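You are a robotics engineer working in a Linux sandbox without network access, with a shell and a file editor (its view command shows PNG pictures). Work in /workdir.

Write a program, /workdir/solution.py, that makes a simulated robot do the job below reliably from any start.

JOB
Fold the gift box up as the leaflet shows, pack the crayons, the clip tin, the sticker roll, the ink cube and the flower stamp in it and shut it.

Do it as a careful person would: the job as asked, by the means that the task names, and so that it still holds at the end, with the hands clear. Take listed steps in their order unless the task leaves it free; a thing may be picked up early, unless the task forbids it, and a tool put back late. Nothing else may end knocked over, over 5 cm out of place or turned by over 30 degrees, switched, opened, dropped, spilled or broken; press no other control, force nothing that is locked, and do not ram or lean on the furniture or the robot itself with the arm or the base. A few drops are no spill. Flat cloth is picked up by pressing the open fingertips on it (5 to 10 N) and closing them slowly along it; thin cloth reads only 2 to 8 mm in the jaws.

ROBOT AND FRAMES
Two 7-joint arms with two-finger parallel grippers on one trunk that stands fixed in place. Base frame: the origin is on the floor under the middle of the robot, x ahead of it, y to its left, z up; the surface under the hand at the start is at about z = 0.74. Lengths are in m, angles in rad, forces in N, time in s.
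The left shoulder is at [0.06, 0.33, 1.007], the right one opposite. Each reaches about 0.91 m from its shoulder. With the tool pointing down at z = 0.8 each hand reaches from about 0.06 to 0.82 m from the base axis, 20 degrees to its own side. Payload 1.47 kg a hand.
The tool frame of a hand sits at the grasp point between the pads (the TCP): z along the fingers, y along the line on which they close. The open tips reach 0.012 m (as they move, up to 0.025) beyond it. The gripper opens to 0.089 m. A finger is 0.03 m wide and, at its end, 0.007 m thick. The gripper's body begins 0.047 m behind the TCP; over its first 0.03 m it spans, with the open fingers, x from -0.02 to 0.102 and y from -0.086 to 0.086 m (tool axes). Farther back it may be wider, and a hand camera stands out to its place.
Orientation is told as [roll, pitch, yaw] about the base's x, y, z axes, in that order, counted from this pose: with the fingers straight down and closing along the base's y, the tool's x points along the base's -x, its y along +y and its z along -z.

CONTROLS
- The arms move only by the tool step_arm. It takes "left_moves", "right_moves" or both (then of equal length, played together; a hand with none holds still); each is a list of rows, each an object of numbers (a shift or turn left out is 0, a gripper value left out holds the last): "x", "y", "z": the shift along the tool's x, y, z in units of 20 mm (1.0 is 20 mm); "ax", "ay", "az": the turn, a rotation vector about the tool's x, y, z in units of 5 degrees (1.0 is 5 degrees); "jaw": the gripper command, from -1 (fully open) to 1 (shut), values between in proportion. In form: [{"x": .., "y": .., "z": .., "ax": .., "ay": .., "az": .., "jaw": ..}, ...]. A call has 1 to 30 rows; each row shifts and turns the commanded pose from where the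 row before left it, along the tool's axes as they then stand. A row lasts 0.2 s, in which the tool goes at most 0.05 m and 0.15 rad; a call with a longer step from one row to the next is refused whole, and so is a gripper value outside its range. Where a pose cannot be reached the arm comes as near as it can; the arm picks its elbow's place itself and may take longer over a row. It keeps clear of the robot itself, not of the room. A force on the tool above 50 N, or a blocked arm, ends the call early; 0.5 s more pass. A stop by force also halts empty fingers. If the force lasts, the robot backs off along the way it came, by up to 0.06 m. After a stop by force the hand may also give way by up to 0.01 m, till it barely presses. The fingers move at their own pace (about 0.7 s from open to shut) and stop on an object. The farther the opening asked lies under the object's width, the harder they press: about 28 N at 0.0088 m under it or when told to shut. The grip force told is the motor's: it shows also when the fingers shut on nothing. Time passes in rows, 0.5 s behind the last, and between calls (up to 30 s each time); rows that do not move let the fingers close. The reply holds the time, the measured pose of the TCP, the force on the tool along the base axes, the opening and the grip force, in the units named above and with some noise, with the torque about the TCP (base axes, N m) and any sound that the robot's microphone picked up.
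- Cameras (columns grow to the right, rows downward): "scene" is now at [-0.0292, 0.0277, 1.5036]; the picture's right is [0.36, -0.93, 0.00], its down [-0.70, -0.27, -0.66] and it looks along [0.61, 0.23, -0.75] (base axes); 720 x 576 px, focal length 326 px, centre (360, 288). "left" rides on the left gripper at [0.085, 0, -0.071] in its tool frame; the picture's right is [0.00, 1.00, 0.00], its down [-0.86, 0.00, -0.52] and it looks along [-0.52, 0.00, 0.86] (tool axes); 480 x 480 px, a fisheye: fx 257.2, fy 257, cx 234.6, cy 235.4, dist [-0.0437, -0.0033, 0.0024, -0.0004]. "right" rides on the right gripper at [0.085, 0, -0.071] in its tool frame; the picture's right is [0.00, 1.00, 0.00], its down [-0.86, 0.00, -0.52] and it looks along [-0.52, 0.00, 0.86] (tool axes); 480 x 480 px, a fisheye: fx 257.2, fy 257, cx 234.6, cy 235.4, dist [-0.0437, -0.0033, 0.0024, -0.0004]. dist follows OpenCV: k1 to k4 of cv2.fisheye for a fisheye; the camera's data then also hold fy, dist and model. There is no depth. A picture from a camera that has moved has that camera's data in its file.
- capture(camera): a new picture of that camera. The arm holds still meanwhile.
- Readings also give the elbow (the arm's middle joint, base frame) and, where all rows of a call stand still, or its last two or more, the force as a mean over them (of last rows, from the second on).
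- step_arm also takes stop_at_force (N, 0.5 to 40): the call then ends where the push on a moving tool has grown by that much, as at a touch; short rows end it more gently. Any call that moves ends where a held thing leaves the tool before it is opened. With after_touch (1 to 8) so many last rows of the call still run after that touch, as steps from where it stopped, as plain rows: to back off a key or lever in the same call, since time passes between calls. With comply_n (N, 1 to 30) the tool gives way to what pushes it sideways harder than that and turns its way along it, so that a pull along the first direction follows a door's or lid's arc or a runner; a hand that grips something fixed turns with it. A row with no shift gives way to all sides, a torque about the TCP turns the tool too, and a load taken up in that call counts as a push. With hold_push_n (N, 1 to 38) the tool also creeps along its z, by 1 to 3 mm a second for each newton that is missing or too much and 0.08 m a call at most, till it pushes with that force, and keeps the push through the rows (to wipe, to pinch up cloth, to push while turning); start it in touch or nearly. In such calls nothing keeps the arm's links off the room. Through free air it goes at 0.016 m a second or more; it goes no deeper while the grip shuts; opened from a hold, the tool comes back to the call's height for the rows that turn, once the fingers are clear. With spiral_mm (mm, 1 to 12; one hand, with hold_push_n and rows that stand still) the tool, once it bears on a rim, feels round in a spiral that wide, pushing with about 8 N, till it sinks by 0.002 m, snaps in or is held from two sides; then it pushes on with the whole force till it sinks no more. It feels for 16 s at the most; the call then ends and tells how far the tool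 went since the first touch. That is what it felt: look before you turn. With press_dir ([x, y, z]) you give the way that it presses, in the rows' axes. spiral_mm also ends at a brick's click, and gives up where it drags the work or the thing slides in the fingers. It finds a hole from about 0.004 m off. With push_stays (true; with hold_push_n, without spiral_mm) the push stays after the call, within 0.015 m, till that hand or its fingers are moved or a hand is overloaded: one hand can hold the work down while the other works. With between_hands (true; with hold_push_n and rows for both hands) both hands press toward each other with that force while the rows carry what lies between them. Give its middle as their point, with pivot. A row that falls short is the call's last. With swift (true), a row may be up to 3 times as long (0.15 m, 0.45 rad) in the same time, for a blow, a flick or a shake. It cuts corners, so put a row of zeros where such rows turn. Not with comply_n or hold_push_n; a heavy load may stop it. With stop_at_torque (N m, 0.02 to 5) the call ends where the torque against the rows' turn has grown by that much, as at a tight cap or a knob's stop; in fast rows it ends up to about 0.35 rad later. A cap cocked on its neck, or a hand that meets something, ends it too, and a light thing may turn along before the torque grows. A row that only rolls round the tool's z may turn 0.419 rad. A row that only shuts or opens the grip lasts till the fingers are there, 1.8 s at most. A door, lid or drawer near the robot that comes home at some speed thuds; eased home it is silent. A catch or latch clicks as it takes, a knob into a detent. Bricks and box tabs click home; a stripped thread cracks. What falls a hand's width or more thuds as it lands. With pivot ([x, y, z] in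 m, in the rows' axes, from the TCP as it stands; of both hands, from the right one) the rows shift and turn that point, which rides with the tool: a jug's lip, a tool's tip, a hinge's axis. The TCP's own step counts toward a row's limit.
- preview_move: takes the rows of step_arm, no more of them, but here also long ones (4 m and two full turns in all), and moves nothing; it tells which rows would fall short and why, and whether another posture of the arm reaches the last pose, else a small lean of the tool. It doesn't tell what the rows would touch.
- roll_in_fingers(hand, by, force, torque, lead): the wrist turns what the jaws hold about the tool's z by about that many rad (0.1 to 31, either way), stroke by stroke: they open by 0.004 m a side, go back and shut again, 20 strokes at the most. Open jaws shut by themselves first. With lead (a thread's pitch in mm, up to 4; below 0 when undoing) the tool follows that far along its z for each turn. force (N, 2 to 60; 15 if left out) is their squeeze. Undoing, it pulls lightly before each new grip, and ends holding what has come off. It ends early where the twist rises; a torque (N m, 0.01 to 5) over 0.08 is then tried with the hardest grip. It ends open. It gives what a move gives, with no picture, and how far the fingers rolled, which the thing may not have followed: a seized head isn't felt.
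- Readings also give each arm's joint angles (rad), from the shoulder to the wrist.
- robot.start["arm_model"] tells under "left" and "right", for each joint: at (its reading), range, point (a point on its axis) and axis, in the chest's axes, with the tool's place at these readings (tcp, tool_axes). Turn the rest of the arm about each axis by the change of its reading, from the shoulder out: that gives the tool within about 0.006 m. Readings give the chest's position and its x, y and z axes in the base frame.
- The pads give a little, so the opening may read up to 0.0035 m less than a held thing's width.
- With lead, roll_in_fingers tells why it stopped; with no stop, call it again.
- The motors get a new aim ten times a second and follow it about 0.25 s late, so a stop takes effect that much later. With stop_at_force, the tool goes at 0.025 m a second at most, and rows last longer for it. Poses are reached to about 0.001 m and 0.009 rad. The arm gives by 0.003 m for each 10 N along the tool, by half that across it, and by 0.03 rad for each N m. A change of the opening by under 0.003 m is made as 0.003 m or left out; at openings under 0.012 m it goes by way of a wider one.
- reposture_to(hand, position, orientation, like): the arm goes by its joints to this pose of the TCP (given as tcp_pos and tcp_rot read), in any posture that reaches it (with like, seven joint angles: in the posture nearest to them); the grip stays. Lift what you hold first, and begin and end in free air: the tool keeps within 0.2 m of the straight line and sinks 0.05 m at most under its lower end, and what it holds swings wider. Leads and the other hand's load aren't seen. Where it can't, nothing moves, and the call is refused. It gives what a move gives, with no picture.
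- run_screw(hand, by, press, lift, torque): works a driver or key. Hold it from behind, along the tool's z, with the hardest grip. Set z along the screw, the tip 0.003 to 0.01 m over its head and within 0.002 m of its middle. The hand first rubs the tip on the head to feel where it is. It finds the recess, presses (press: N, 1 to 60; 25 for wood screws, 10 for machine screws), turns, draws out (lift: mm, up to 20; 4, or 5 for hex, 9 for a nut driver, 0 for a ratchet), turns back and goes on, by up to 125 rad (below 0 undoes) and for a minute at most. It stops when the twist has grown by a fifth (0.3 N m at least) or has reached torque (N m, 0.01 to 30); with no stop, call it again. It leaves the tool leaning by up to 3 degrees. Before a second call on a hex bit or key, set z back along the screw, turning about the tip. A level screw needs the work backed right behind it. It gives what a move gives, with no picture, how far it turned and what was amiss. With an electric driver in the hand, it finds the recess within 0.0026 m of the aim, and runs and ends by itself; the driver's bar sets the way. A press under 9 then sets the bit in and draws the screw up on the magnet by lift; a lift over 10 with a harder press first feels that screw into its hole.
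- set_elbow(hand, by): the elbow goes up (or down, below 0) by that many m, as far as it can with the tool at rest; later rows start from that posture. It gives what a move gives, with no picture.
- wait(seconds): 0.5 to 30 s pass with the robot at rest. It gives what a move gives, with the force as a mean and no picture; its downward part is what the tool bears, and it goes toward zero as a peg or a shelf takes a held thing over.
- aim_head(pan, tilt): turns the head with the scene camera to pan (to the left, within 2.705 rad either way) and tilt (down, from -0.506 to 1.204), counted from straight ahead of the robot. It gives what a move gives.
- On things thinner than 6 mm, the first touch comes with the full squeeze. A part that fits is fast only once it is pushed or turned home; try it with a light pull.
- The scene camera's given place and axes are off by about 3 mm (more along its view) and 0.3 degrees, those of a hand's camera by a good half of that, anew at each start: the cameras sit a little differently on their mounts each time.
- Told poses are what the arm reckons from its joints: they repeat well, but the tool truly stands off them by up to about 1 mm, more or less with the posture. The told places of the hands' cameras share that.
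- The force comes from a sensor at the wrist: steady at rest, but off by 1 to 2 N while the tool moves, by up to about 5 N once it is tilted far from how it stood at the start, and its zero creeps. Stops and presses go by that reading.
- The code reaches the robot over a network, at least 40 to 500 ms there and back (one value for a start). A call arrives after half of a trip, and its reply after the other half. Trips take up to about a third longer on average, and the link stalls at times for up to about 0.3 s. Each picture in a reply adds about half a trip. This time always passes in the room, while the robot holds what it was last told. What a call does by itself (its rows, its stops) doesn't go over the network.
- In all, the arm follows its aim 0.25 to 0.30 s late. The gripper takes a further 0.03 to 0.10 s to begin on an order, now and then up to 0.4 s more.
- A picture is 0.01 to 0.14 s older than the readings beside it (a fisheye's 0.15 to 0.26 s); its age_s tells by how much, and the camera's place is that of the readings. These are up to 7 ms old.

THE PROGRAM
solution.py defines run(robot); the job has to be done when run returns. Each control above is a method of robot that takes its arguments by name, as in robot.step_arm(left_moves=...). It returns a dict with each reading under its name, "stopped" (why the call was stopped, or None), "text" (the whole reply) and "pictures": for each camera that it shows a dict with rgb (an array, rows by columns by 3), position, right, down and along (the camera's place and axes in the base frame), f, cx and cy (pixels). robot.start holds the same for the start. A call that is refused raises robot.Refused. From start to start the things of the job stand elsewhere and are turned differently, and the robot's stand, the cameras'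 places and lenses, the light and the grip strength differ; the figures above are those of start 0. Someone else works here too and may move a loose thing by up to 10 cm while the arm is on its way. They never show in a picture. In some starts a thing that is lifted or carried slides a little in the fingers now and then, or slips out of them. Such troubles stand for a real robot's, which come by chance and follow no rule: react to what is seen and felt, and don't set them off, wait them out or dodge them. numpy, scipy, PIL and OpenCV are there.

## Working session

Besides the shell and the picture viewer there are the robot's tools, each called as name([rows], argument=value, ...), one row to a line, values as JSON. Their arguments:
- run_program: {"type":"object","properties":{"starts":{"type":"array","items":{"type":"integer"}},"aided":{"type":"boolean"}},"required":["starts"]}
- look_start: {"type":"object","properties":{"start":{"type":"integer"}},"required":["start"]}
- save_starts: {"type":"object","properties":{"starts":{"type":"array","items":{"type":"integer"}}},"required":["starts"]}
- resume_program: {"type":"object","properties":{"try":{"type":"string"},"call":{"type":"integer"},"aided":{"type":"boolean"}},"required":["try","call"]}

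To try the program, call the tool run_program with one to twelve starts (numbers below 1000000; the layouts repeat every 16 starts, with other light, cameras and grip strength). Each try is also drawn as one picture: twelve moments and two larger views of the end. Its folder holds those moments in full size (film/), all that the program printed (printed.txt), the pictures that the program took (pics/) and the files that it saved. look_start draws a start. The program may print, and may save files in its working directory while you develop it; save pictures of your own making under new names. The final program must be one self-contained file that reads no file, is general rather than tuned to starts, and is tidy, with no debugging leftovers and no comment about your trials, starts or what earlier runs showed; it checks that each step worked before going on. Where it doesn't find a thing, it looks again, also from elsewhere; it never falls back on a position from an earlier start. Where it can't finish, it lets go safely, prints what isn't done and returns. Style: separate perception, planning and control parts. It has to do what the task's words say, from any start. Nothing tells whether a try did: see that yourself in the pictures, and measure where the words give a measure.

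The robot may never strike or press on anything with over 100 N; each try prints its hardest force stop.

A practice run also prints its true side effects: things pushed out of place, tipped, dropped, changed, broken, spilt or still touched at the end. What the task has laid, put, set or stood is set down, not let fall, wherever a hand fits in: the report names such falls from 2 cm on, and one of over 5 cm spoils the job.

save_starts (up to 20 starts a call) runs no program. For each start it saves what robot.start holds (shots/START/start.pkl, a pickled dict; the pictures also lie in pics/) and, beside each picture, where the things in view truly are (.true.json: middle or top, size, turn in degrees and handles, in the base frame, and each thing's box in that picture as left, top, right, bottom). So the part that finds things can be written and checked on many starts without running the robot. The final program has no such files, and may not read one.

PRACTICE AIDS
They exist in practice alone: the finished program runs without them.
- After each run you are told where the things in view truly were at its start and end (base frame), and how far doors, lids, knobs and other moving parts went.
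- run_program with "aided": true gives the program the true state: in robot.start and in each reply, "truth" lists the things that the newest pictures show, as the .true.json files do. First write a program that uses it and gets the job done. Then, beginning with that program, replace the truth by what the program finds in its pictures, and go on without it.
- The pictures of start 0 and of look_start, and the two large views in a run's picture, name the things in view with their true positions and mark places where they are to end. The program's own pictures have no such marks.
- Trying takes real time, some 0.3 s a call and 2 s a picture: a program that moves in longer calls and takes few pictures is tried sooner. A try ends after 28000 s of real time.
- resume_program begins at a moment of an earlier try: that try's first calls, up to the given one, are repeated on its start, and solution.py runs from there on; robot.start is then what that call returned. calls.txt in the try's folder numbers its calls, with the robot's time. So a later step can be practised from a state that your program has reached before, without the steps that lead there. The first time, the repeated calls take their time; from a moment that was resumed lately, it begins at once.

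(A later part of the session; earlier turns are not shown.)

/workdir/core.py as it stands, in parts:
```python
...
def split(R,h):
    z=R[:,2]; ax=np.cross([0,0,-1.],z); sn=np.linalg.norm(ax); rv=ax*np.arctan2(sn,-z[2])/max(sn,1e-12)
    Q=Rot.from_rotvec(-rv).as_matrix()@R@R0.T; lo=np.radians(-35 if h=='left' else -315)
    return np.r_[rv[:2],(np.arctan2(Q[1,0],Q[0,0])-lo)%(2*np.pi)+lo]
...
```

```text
truly, at the start (base frame, m): gift box middle [0.616, 0.32, 0.741], turned -86.0 degrees; crayons middle [0.454, -0.032, 0.753], turned 110.0 degrees; gift box inside top [0.617, 0.32, 0.743], turned -86.0 degrees; clip tin middle [0.609, -0.011, 0.753], turned 124.0 degrees; sticker roll middle [0.503, 0.04, 0.753], turned 114.0 degrees; ink cube middle [0.572, 0.071, 0.753], turned 108.0 degrees; flower stamp middle [0.54, -0.042, 0.754], turned 122.0 degrees; cream goods tray middle [0.522, -0.001, 0.745], turned 114.0 degrees; rag middle [0.577, -0.267, 0.75], its own corners [[0.436, -0.167, 0.741], [0.438, -0.34, 0.744], [0.723, -0.389, 0.741], [0.712, -0.175, 0.741]], 58% lying open; gift box inner wall middle [0.473, 0.31, 0.741], turned to 0.0 degrees (shut 90.0, open 0.0); gift box wall top middle [0.498, 0.312, 0.741], turned to -0.0 degrees (shut 90.0, open 0.0); gift box right front ear middle [0.529, 0.201, 0.741], turned to -0.0 degrees (shut 90.0, open 0.0); gift box front wall middle [0.523, 0.314, 0.741], turned to -0.0 degrees (shut 90.0, open 0.0); gift box left front ear middle [0.512, 0.426, 0.741], turned to -0.0 degrees (shut 90.0, open 0.0); gift box right side middle [0.624, 0.207, 0.741], turned to 0.0 degrees (shut 90.0, open 0.0); gift box left side middle [0.607, 0.433, 0.741], turned to 0.0 degrees (shut 90.0, open 0.0)
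truly, at the end (base frame, m): gift box middle [0.403, 0.278, 0.741], turned -89.0 degrees; crayons middle [0.428, 0.236, 0.752], turned 91.0 degrees; gift box inside top [0.405, 0.278, 0.743], turned -89.0 degrees; clip tin middle [0.427, 0.302, 0.752], turned 41.0 degrees; sticker roll middle [0.371, 0.326, 0.752], turned 109.0 degrees; ink cube middle [0.375, 0.274, 0.752], turned 91.0 degrees; flower stamp middle [0.375, 0.223, 0.753], turned -179.0 degrees; gift box right lid wing middle [0.408, 0.192, 0.766], turned to 93.2 degrees (shut 90.0, open 0.0); gift box right side middle [0.404, 0.186, 0.763], turned to 89.4 degrees (shut 90.0, open 0.0); gift box right back ear middle [0.472, 0.211, 0.763], turned to 89.6 degrees (shut 90.0, open 0.0); gift box right front ear middle [0.335, 0.213, 0.763], turned to 89.5 degrees (shut 90.0, open 0.0); gift box lid middle [0.41, 0.278, 0.782], turned to 94.4 degrees (shut 90.0, open 0.0); gift box wall top middle [0.334, 0.277, 0.785], turned to 83.4 degrees (shut 90.0, open 0.0); gift box inner wall middle [0.338, 0.277, 0.764], turned to 95.6 degrees (shut 90.0, open 0.0); gift box lid flap middle [0.343, 0.277, 0.763], turned to 85.2 degrees (shut 90.0, open 0.0); gift box back wall middle [0.475, 0.278, 0.763], turned to 87.6 degrees (shut 90.0, open 0.0)
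truly, parts that move: gift box inner wall turns from 90 (shut) to 0 (open) degrees: 0 at the start, 0 to 109.3 on the way, 95.6 at the end; gift box wall top turns from 90 (shut) to 0 (open) degrees: -0 at the start, -0 to 98 on the way, 83.4 at the end; gift box right front ear turns from 90 (shut) to 0 (open) degrees: -0 at the start, -58.2 to 159 on the way, 89.5 at the end; gift box front wall turns from 90 (shut) to 0 (open) degrees: -0 at the start, -0.1 to 90.7 on the way, 89.3 at the end; gift box left front ear turns from 90 (shut) to 0 (open) degrees: -0 at the start, -72.6 to 158.6 on the way, 89.5 at the end; gift box right side turns from 90 (shut) to 0 (open) degrees: 0 at the start, -0.2 to 154.9 on the way, 89.4 at the end; gift box left side turns from 90 (shut) to 0 (open) degrees: 0 at the start, -0.1 to 159.1 on the way, 89.3 at the end; gift box left back ear turns from 90 (shut) to 0 (open) degrees: 0 at the start, -72.6 to 169.9 on the way, 89.6 at the end
The box is folded, packed and shut.

start 2011: the program ran to its end; ended at 664 s after 298 calls; force stops 0; side effects: none; picture: runs/092_start2011/film.png
truly, at the start (base frame, m): gift box middle [0.408, 0.306, 0.741], turned -57.0 degrees; crayons middle [0.443, -0.041, 0.753], turned 98.0 degrees; gift box inside top [0.41, 0.307, 0.743], turned -57.0 degrees; clip tin middle [0.6, -0.054, 0.753], turned 112.0 degrees; sticker roll middle [0.507, 0.018, 0.753], turned 102.0 degrees; ink cube middle [0.581, 0.034, 0.753], turned 96.0 degrees; flower stamp middle [0.526, -0.07, 0.754], turned 110.0 degrees; rag middle [0.477, -0.267, 0.75], its own corners [[0.336, -0.167, 0.741], [0.338, -0.341, 0.744], [0.622, -0.39, 0.741], [0.612, -0.175, 0.741]], 58% lying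 open; cream goods tray middle [0.517, -0.026, 0.745], turned 102.0 degrees; gift box front wall middle [0.33, 0.255, 0.741], turned to -0.0 degrees (shut 90.0, open 0.0); gift box wall top middle [0.309, 0.241, 0.741], turned to -0.0 degrees (shut 90.0, open 0.0); gift box inner wall middle [0.289, 0.228, 0.741], turned to 0.0 degrees (shut 90.0, open 0.0); gift box right side middle [0.47, 0.211, 0.741], turned to 0.0 degrees (shut 90.0, open 0.0); gift box right front ear middle [0.39, 0.159, 0.741], turned to -0.0 degrees (shut 90.0, open 0.0); gift box left side middle [0.347, 0.401, 0.741], turned to 0.0 degrees (shut 90.0, open 0.0); gift box left front ear middle [0.267, 0.348, 0.741], turned to -0.0 degrees (shut 90.0, open 0.0)
truly, at the end (base frame, m): gift box middle [0.397, 0.265, 0.741], turned -92.0 degrees; crayons middle [0.421, 0.221, 0.752], turned 88.0 degrees; gift box inside top [0.399, 0.265, 0.743], turned -92.0 degrees; clip tin middle [0.424, 0.288, 0.752], turned 106.0 degrees; sticker roll middle [0.372, 0.315, 0.752], turned 96.0 degrees; ink cube middle [0.369, 0.259, 0.752], turned 89.0 degrees; flower stamp middle [0.367, 0.212, 0.753], turned 88.0 degrees; gift box right lid wing middle [0.398, 0.178, 0.766], turned to 91.5 degrees (shut 90.0, open 0.0); gift box right side middle [0.394, 0.173, 0.763], turned to 89.3 degrees (shut 90.0, open 0.0); gift box right back ear middle [0.463, 0.195, 0.763], turned to 89.3 degrees (shut 90.0, open 0.0); gift box right front ear middle [0.326, 0.203, 0.763], turned to 89.5 degrees (shut 90.0, open 0.0); gift box lid middle [0.404, 0.265, 0.782], turned to 94.1 degrees (shut 90.0, open 0.0); gift box wall top middle [0.328, 0.267, 0.785], turned to 83.1 degrees (shut 90.0, open 0.0); gift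 box lid flap middle [0.337, 0.267, 0.763], turned to 85.5 degrees (shut 90.0, open 0.0); gift box inner wall middle [0.332, 0.267, 0.764], turned to 95.8 degrees (shut 90.0, open 0.0); gift box front wall middle [0.325, 0.267, 0.763], turned to 89.3 degrees (shut 90.0, open 0.0)
truly, parts that move: gift box front wall turns from 90 (shut) to 0 (open) degrees: -0 at the start, -0 to 90.6 on the way, 89.3 at the end; gift box wall top turns from 90 (shut) to 0 (open) degrees: -0 at the start, -0 to 98 on the way, 83.1 at the end; gift box inner wall turns from 90 (shut) to 0 (open) degrees: 0 at the start, 0 to 109.7 on the way, 95.8 at the end; gift box right side turns from 90 (shut) to 0 (open) degrees: 0 at the start, -0.1 to 158.4 on the way, 89.3 at the end; gift box right front ear turns from 90 (shut) to 0 (open) degrees: -0 at the start, -70.1 to 159.3 on the way, 89.5 at the end; gift box left side turns from 90 (shut) to 0 (open) degrees: 0 at the start, 0 to 159 on the way, 89.3 at the end; gift box left front ear turns from 90 (shut) to 0 (open) degrees: -0 at the start, -72.1 to 161.3 on the way, 89.5 at the end; gift box left back ear turns from 90 (shut) to 0 (open) degrees: 0 at the start, -72 to 170.4 on the way, 89.4 at the end
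The box is folded, packed and shut.

start 2014: the program ran to its end; ended at 654 s after 304 calls; force stops 0; side effects: none; picture: runs/092_start2014/film.png
truly, at the start (base frame, m): gift box middle [0.588, 0.259, 0.741], turned -89.0 degrees; crayons middle [0.618, -0.075, 0.753], turned -98.0 degrees; gift box inside top [0.589, 0.259, 0.743], turned -89.0 degrees; clip tin middle [0.471, -0.021, 0.753], turned -84.0 degrees; sticker roll middle [0.54, -0.115, 0.753], turned -94.0 degrees; ink cube middle [0.466, -0.111, 0.753], turned -100.0 degrees; flower stamp middle [0.546, -0.025, 0.754], turned -86.0 degrees; rag middle [0.577, -0.317, 0.75], its own corners [[0.436, -0.217, 0.741], [0.438, -0.39, 0.744], [0.723, -0.439, 0.741], [0.712, -0.225, 0.741]], 58% lying open; cream goods tray middle [0.543, -0.07, 0.745], turned -94.0 degrees; gift box right front ear middle [0.494, 0.144, 0.741], turned to -0.0 degrees (shut 90.0, open 0.0); gift box inner wall middle [0.445, 0.256, 0.741], turned to 0.0 degrees (shut 90.0, open 0.0); gift box wall top middle [0.469, 0.257, 0.741], turned to -0.0 degrees (shut 90.0, open 0.0); gift box front wall middle [0.494, 0.257, 0.741], turned to -0.0 degrees (shut 90.0, open 0.0); gift box right side middle [0.589, 0.145, 0.741], turned to 0.0 degrees (shut 90.0, open 0.0); gift box left front ear middle [0.49, 0.37, 0.741], turned to -0.0 degrees (shut 90.0, open 0.0)
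truly, at the end (base frame, m): gift box middle [0.437, 0.209, 0.741], turned -91.0 degrees; crayons middle [0.461, 0.165, 0.752], turned -91.0 degrees; gift box inside top [0.439, 0.209, 0.743], turned -91.0 degrees; clip tin middle [0.462, 0.233, 0.752], turned -74.0 degrees; sticker roll middle [0.409, 0.258, 0.752], turned -85.0 degrees; ink cube middle [0.409, 0.202, 0.752], turned -91.0 degrees; flower stamp middle [0.406, 0.153, 0.753], turned -91.0 degrees; gift box right lid wing middle [0.439, 0.122, 0.766], turned to 91.1 degrees (shut 90.0, open 0.0); gift box right side middle [0.435, 0.117, 0.763], turned to 89.5 degrees (shut 90.0, open 0.0); gift box right back ear middle [0.504, 0.14, 0.763], turned to 89.5 degrees (shut 90.0, open 0.0); gift box right front ear middle [0.367, 0.146, 0.763], turned to 89.5 degrees (shut 90.0, open 0.0); gift box lid middle [0.443, 0.209, 0.782], turned to 94.2 degrees (shut 90.0, open 0.0); gift box wall top middle [0.368, 0.211, 0.785], turned to 84.7 degrees (shut 90.0, open 0.0); gift box inner wall middle [0.372, 0.211, 0.764], turned to 94.3 degrees (shut 90.0, open 0.0); gift box lid flap middle [0.376, 0.211, 0.762], turned to 85.5 degrees (shut 90.0, open 0.0); gift box front wall middle [0.365, 0.211, 0.763], turned to 89.3 degrees (shut 90.0, open 0.0)
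truly, parts that move: gift box right front ear turns from 90 (shut) to 0 (open) degrees: -0 at the start, -47.7 to 161.8 on the way, 89.5 at the end; gift box inner wall turns from 90 (shut) to 0 (open) degrees: 0 at the start, 0 to 110 on the way, 94.3 at the end; gift box wall top turns from 90 (shut) to 0 (open) degrees: -0 at the start, -0 to 98.2 on the way, 84.7 at the end; gift box front wall turns from 90 (shut) to 0 (open) degrees: -0 at the start, -0 to 90.7 on the way, 89.3 at the end; gift box right side turns from 90 (shut) to 0 (open) degrees: 0 at the start, -0.1 to 152 on the way, 89.5 at the end; gift box left front ear turns from 90 (shut) to 0 (open) degrees: -0 at the start, -72.7 to 157.1 on the way, 89.5 at the end; gift box left side turns from 90 (shut) to 0 (open) degrees: 0 at the start, -0.1 to 159.1 on the way, 89.5 at the end; gift box right back ear turns from 90 (shut) to 0 (open) degrees: 0 at the start, -47.7 to 164.7 on the way, 89.5 at the end
The box is folded, packed and shut.
```

```bash
cd /workdir; md5sum solution.py tmp/final_v2.py; ls -d */ | head -30; ls -d runs/092* tries/092* 2>/dev/null; find . -maxdepth 2 -name "*1026*"
```

```text
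e9424ffa879d95d0806cee7299d51909  solution.py
e9424ffa879d95d0806cee7299d51909  tmp/final_v2.py
pics/
runs/
shots/
src/
src_c10/
src_c11/
src_c12/
src_c13/
src_c9/
start0/
tmp/
runs/092_start1024
runs/092_start1025
runs/092_start1026
runs/092_start1027
runs/092_start2000
runs/092_start2001
runs/092_start2002
runs/092_start2003
runs/092_start2005
runs/092_start2009
runs/092_start2011
runs/092_start2014
./runs/092_start1026
```

```bash
cd /workdir; ls runs/092_start1026 runs/092_start1026/film; ls runs/092_start1026/pics | tail -8; cat runs/092_start1026/printed.txt; grep -n -i -E "stop|force" runs/092_start1026/calls.txt | head -20; wc -l runs/092_start1026/calls.txt
```

```text
runs/092_start1026:
calls.txt
film
film.png
pics
printed.txt
solution.py

runs/092_start1026/film:
00_0s.png
01_26s.png
02_55s.png
03_100s.png
04_138s.png
05_176s.png
06_220s.png
07_281s.png
08_350s.png
09_483s.png
10_597s.png
11_722s.png
339_right.json
339_right.png
342_right.json
342_right.png
365_right.json
365_right.png
367_right.json
367_right.png
Trouble while trying to fold the left ears in: stopped in row 18 (right hand): the force on the tool passed its limit at 50 N (the readings are from after the stop); the commanded pose is now the measured one.
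The box is folded, packed and shut.
322 runs/092_start1026/calls.txt
```

```bash
cd /workdir; python3 - <<'E'
import glob
from PIL import Image, ImageDraw
runs=sorted(glob.glob('runs/092_*'))
M=Image.new('RGB',(4*400,3*400))
for i,r in enumerate(runs):
    p=sorted(glob.glob(r+'/pics/*_right.png'))[-1]
    im=Image.open(p).convert('RGB').resize((400,400))
    ImageDraw.Draw(im).text((5,5),r.split('_')[-1],fill=(255,255,0))
    M.paste(im,((i%4)*400,(i//4)*400))
M.save('tmp/m092.png')
E
```

```text
(no output)
```

View /workdir/tmp/m092.png

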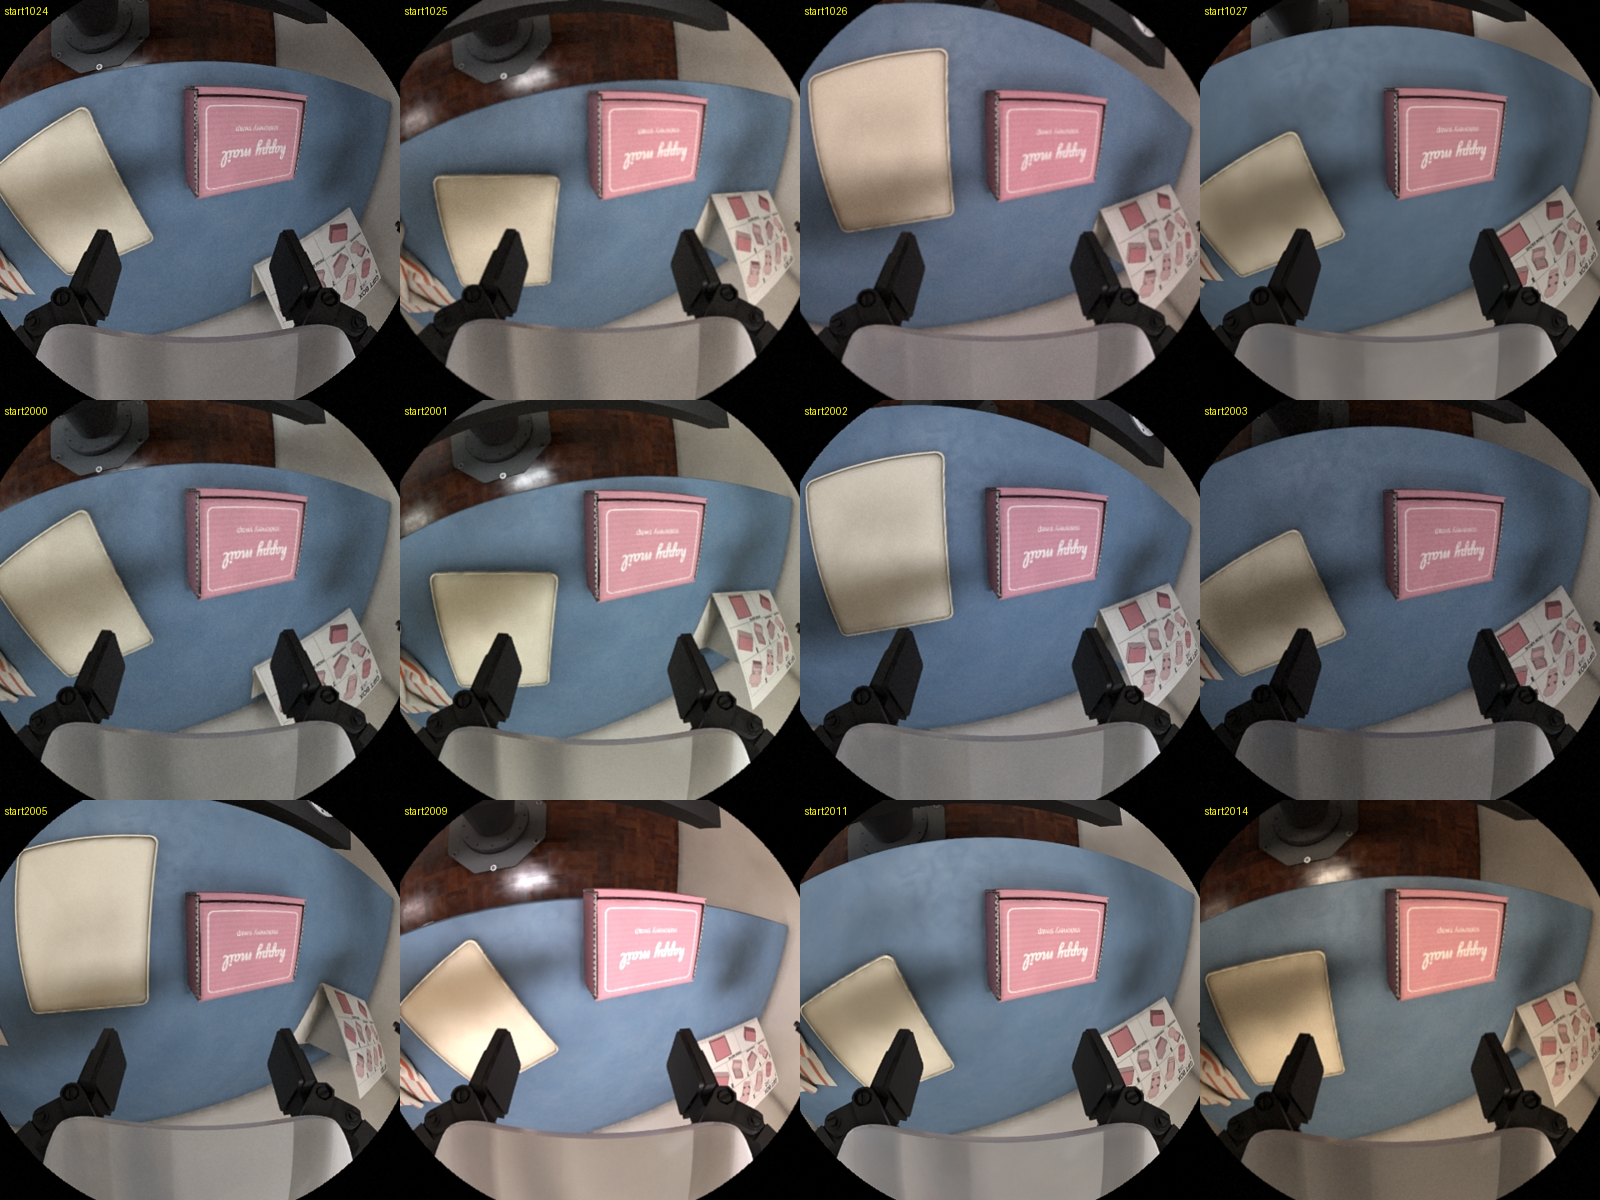

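View /workdir/runs/092_start1026/film.png

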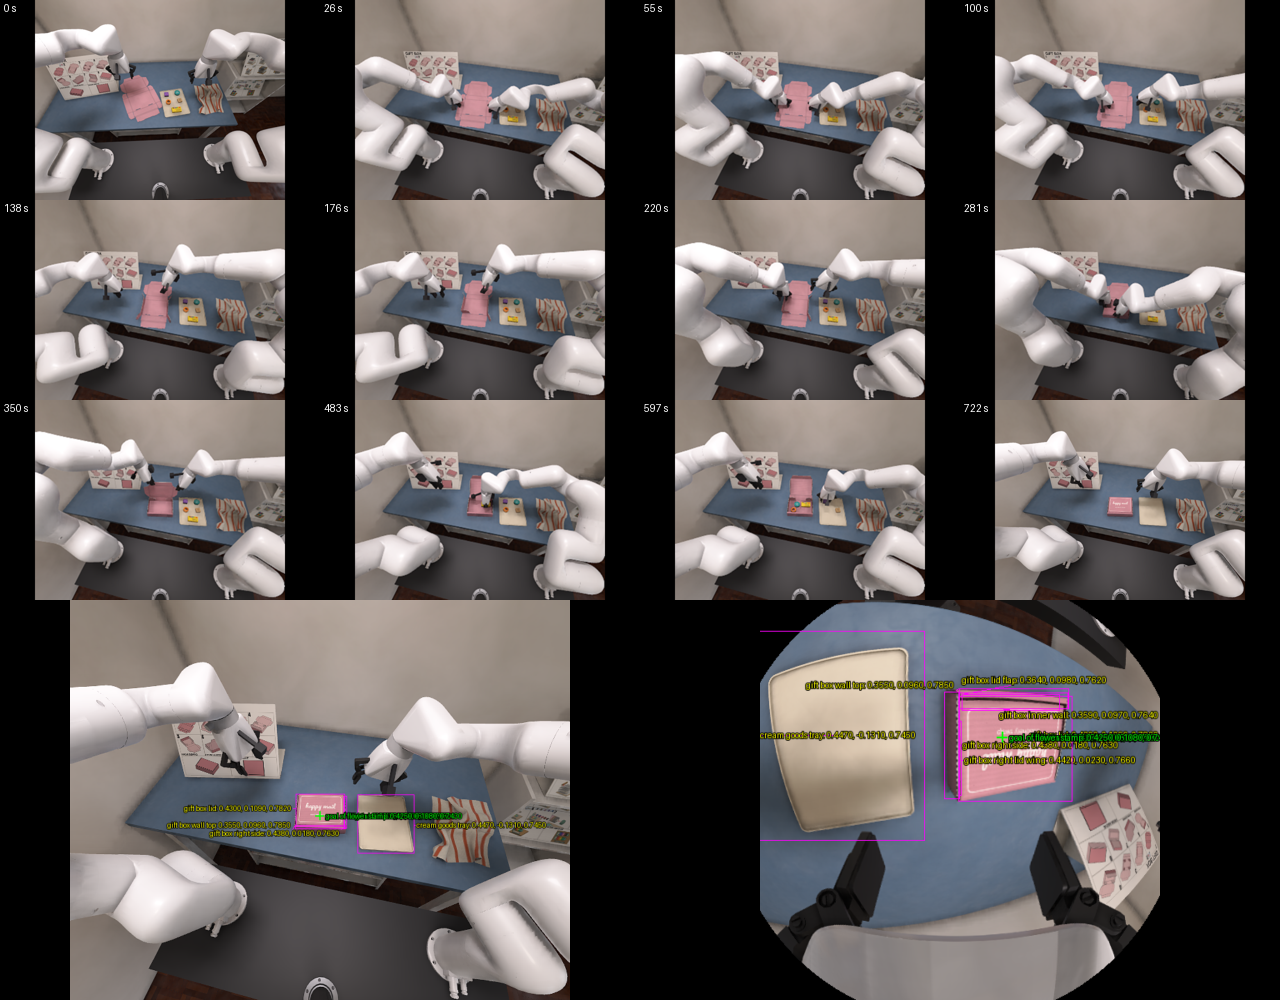

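```bash
cd /workdir; sed -n 1,140p runs/092_start1026/calls.txt | cut -c1-170
```

```text
1 2.2 s step_arm
2 3.4 s reposture_to
3 8.2 s reposture_to
4 9.6 s aim_head
5 9.9 s capture
6 14.3 s step_arm
7 14.6 s capture
8 17.1 s step_arm
9 19.1 s step_arm
10 25.5 s step_arm
11 27.3 s step_arm
12 28.9 s step_arm
13 29.9 s reposture_to
14 35.1 s step_arm
15 35.4 s capture
16 38.7 s step_arm
17 39.0 s capture
18 42.6 s step_arm
19 42.8 s capture
20 45.6 s reposture_to
21 47.6 s step_arm
22 49.4 s step_arm
23 51.6 s step_arm
24 53.8 s step_arm
25 55.2 s step_arm
26 56.6 s step_arm
27 58.6 s step_arm
28 60.0 s step_arm
29 65.6 s step_arm
30 68.6 s step_arm
31 73.8 s step_arm
32 76.2 s step_arm
33 78.0 s step_arm
34 81.2 s step_arm
35 83.5 s step_arm
36 85.3 s step_arm
37 86.3 s reposture_to
38 89.7 s step_arm
39 90.0 s capture
40 93.5 s step_arm
41 93.8 s capture
42 96.1 s reposture_to
43 98.4 s step_arm
44 100.2 s step_arm
45 102.0 s step_arm
46 104.0 s step_arm
47 110.6 s step_arm
48 112.1 s step_arm
49 113.9 s step_arm
50 116.3 s step_arm
51 118.1 s step_arm
52 120.3 s step_arm
53 123.0 s step_arm
54 128.8 s step_arm
55 130.4 s step_arm
56 132.2 s step_arm
57 133.8 s step_arm
58 134.8 s reposture_to
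59 138.2 s step_arm
60 138.4 s capture
61 142.0 s step_arm
62 142.3 s capture
63 146.9 s reposture_to
64 149.4 s step_arm
65 152.0 s step_arm
66 154.2 s step_arm
67 156.2 s step_arm
68 160.4 s step_arm
69 163.2 s step_arm
70 165.6 s step_arm
71 168.1 s step_arm
72 169.2 s reposture_to
73 171.6 s step_arm
74 172.6 s reposture_to
75 176.0 s step_arm
76 176.2 s capture
77 179.8 s step_arm
78 180.1 s capture
79 184.0 s reposture_to
80 185.7 s step_arm
81 187.5 s step_arm
82 189.7 s step_arm
83 192.3 s step_arm
84 197.1 s step_arm
85 199.5 s step_arm
86 201.3 s step_arm
87 203.3 s step_arm
88 204.3 s reposture_to
89 207.7 s step_arm
90 208.0 s capture
91 211.6 s step_arm
92 211.8 s capture
93 214.0 s reposture_to
94 219.8 s step_arm
95 221.6 s step_arm
96 223.6 s step_arm
97 224.8 s step_arm
98 225.0 s capture
99 226.4 s reposture_to
100 229.1 s step_arm
101 233.9 s step_arm
102 236.3 s step_arm
103 239.1 s step_arm
104 243.9 s step_arm
105 246.3 s step_arm
106 247.3 s step_arm
107 249.2 s step_arm
108 249.5 s capture
109 251.5 s step_arm
110 251.8 s capture
111 255.9 s reposture_to
112 257.4 s step_arm
113 264.8 s step_arm
114 266.7 s step_arm
115 269.3 s reposture_to
116 272.1 s step_arm
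117 274.6 s step_arm
118 278.0 s step_arm
119 281.4 s step_arm
120 283.8 s step_arm
121 285.3 s step_arm
122 287.1 s step_arm
123 288.5 s step_arm
124 289.7 s step_arm
125 293.4 s step_arm
126 295.2 s step_arm
127 296.8 s step_arm
128 298.4 s step_arm
129 299.5 s step_arm
130 301.7 s step_arm
131 303.5 s step_arm
132 310.3 s step_arm
133 311.9 s step_arm
134 312.9 s reposture_to
135 314.1 s step_arm
136 314.4 s capture
137 318.0 s step_arm
138 318.2 s capture
139 321.0 s reposture_to
140 323.9 s step_arm
```

```bash
cd /workdir; wc -l solution.py; grep -n -E "^def |^class |^    def " solution.py | head -250
```

```text
1918 solution.py
40:class Failed(Exception):
44:def vec(*values):
48:def sind(angle):
52:def cosd(angle):
56:def wrap(angle, period=360):
60:def turn(axis, angle):
64:def ori(yaw=0.0, roll=0.0, pitch=0.0):
69:def attitude(hand, axes):
78:def polar(hinge, out, angle, along, off=0.0):
84:def placed(points, place):
92:def relative(place, frame):
97:def near(place, other, shift, twist):
105:def blank_panels():
106:    def across(*half):
135:def rim_points(name, spacing=5.0):
157:def panel_frames(folds):
169:class Box:
172:    def __init__(self, place, folds=()):
175:    def angle(self, name):
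178:    def with_folds(self, folds):
181:    def points(self, flat_points=None):
188:class Pose(namedtuple("Pose", "tip axes opening", defaults=(None, None))):
191:    def shifted(self, by):
194:    def backed(self, distance):
197:    def opened(self, opening):
200:    def swung(self, rotation, centre):
203:    def into(self, place):
207:    def out_of(self, place):
211:def pad_at(point, axes, opening, facing):
217:def tip_drop(axes, opening=0.0):
236:class Lie(namedtuple("Lie", "name middle axes")):
239:    def ring(self, depth=0.0, scale=1.0):
246:    def points(self):
249:    def tilt(self):
252:    def tipped(self, axis, angle, height=0.0):
257:    def moved(self, start, end):
262:    def into(self, place):
265:    def out_of(self, place):
269:def lying(name, point, yaw=0.0):
298:def sample(image, pixels):
303:def ramp(values, low, high):
307:def largest_blob(mask):
312:class View:
319:    def __init__(self, picture, tints, mount=(0.0,) * 6):
341:    def set_mount(self, mount):
346:    def colour(self, name):
353:    def project(self, points):
363:    def ray(self, pixel):
370:    def pixel_size(self, point):
373:    def shows(self, points, box):
381:    def from_above(self, image, origin, shape, cell, height):
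387:class Edges:
390:    def __init__(self, view, box):
424:    def covered(points, eye, frames, own):
434:    def pixels(self, box):
437:    def contrast(self, box, offsets):
443:    def search(self, box, reach):
455:    def misfit(self, box):
458:    def in_sight(self, box):
464:def fit_box(views, box, free=(), mount=None):
469:    def unpack(x):
474:    def residuals(x):
496:def search_box(view, box, shift, twist):
511:def best_seen(views, boxes):
513:    def score(box):
520:def search_fold(views, box, name):
525:def search_front(views, box):
532:def measure_box(views, box, free=(), mount=None):
547:class TableMap:
552:    def __init__(self, view):
568:    def _depth(self, mask):
571:    def read(self, grid, points):
575:def find_blank(view, table):
592:def colour_patches(view, name):
608:def fit_thing(patches, start, leeway, box):
610:    def unpack(x):
613:    def misfits(x):
622:    def residuals(x):
636:def find_thing(view, name, around, radius, box=None):
652:def mistaken(lie, known):
658:def triangulate(matches, box):
681:def overhang(view, colour, points):
697:def blank_outline():
704:def flat(*points):
730:def wrist_offset(hand, pose, place):
736:def reach_margin(hand, pose, place):
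744:def wrist_turn(pose, place):
750:def place_margin(table, stage, places):
759:def choose_place(table, stage, start):
767:def slide_route(table, start, goal):
779:def slide_grips(places):
805:def at_spot(lie, spot):
810:def stowed(lie, spare=0.0):
816:def spot_in_box(name, others):
818:    def merit(spot):
829:def hand_clearance(pose, points):
840:def finger_tips(pose):
844:def vantages(point, box):
855:def grasps(lie):
871:def settled(put, lie, pick, spot):
877:def plan_transfer(lie, spot, obstacles, box):
879:    def spare_reach(pose, rise):
883:    def crowding(pose, least):
906:def crowder(pick, others):
911:def free_spot(lie, obstacles, box, table):
931:def finger_length(opening):
938:def tcp(pose):
942:def between(hand, a, b, share):
948:def row(a, b):
955:class Hands:
958:    def __init__(self, robot):
963:    def call(self, control, **arguments):
973:    def picture(self, camera):
976:    def _measured(self, hand, opening):
981:    def aim(self, hand):
984:    def pose(self, hand):
987:    def force(self, hand):
990:    def opening(self, hand):
993:    def give(self, hand):
1008:    def _complete(self, hand, path, count, ease):
1019:    def go(self, step=40, swing=8.0, still=0, ease=False, touch=None, **paths):
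1039:    def _play(self, frames, options):
1061:    def reposture(self, hand, joints=None):
1069:    def set_right_elbow(self, outward=1.3):
1077:    def press(self, force, **poses):
1083:    def bear(self, hand, force):
1087:    def lift(self, *hands, by=Z * 70):
1091:    def seek(self, hand, direction, force, zero):
1101:    def expect_grip(self, hand, least, most, what):
1105:    def let_go(self, hand):
1127:class Work:
1130:    def __init__(self, robot):
1135:    def believe(self, box):
1138:    def view(self, pose=None):
1144:    def look(self, poses, folds=(), calibrate=False):
1157:    def park_left(self, pose=PARKED):
1161:    def move_box(self, stage):
1168:    def withdraw(self):
1180:    def unfolded(self, least, *names):
1186:def survey(work):
1206:def slide(hands, grips, route):
1225:def lay_out(work):
1254:def pin(hands, hand, v, lean, **other):
1262:def crease_right(hands):
1264:    def edge(angle):
1267:    def carried(angle, push):
1281:def crease_left(hands, goal):
1283:    def scoop(angle, along, opening=OPEN):
1286:    def pinched(angle):
1309:def crease_sides(work):
1324:def fold_side(hands, hand, rest):
1329:    def finger(angle):
1346:def ears(*hands):
1350:def fold_sides(work):
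1360:def crimp_ear(hands, hand, end, gap):
1365:    def sweep(angle, opening=None, height=7):
1373:    def squeeze(opening):
1376:    def release(angle):
1387:def crimp_ears(work, hand):
1393:def fold_left_ears(work):
1404:def hold_left_wall(work):
1414:def straighten_right_wall(hands):
1420:def fold_right_ears(work):
1437:def raise_front(hands):
1439:    def behind(edge, lean, overlap):
1443:    def edge(angle):
1446:    def pushing(angle):
1450:    def tipped(pose, angle):
1460:def on_inner_panel(bend, opening=0, front=90):
1468:def astride_front(bend, along):
1476:def raise_front_again(hands, front, bend):
1483:def bend_front_in(hands, bend):
1490:def catch_front(hands, front):
1492:    def pushing(angle, pitch=-40, opening=70):
1501:def draw_inner_down(hands, way_in):
1510:def round_front_wall(height, pitch, opening):
1516:def squeeze_front(hands):
1526:def latch_front(hands):
1546:def fold_front(work):
1573:def hold_front_wall(hands):
1581:def raise_lid(hands):
1583:    def under(corner, overlap):
1588:    def corner(angle):
1591:    def tipped(pose, angle):
1602:def wing_pose(hand, angle, opening=0, forward=0.0, outward=31):
1609:def tuck_pose(hand, opening=0, back=90.0, lean=0.0):
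1615:def take_tuck(hands, hand, via):
1622:def fold_wing(hands, hand):
1626:    def astride(angle, opening=None):
1645:def fold_lid(work):
1680:def look_round(work, name, place):
1700:def locate(work, name):
1715:def others_than(work, name):
1719:def obstacles_to(work, name):
1724:def reach_for(work, name, spot, movable):
1730:    def still_there():
1758:def carry(work, name, pick, put):
1760:    def check_grip():
1783:def set_down(work, name, opening):
1794:def transfer(work, name, spot, movable=()):
1803:def pack(work, name):
1815:def check_packing(work):
1824:def on_lid(back, lid, along):
1828:def shut(work):
1830:    def guide(u, z, lean):
1834:    def behind(back):
1837:    def pushing(lid, along, lean, opening=68):
1841:    def tipping(lid):
1846:    def astride(lid, force):
1898:def attempt(work, step):
1912:def run(robot):
```

```bash
cd /workdir; ls runs/092_start1026/pics | grep png | tr '\n' ' '; echo; grep -n "ears in" solution.py
```

```text
000_left.png 000_right.png 000_scene.png 006_scene.png 008_right.png 019_right.png 021_right.png 024_right.png 050_right.png 053_right.png 077_right.png 079_right.png 097_right.png 099_right.png 114_right.png 116_right.png 123_right.png 135_right.png 137_right.png 167_right.png 169_right.png 212_right.png 214_right.png 217_right.png 219_right.png 222_right.png 225_right.png 229_right.png 231_right.png 234_right.png 237_right.png 240_right.png 246_right.png 248_right.png 250_right.png 253_right.png 255_right.png 259_right.png 262_right.png 265_right.png 270_right.png 273_right.png 276_right.png 278_right.png 281_right.png 284_right.png 287_right.png 293_right.png 295_right.png 298_right.png 300_right.png 303_right.png 307_right.png 310_right.png 315_right.png 317_right.png 320_right.png 323_right.png 326_right.png 329_right.png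 332_right.png 337_right.png 339_right.png 342_right.png 365_right.png 367_right.png 
1888:    Step("fold the left ears in", fold_left_ears, ["left side", *ears("left")], 3),
1889:    Step("fold the right ears in", fold_right_ears, ["right side", *ears("right")], 3),
```

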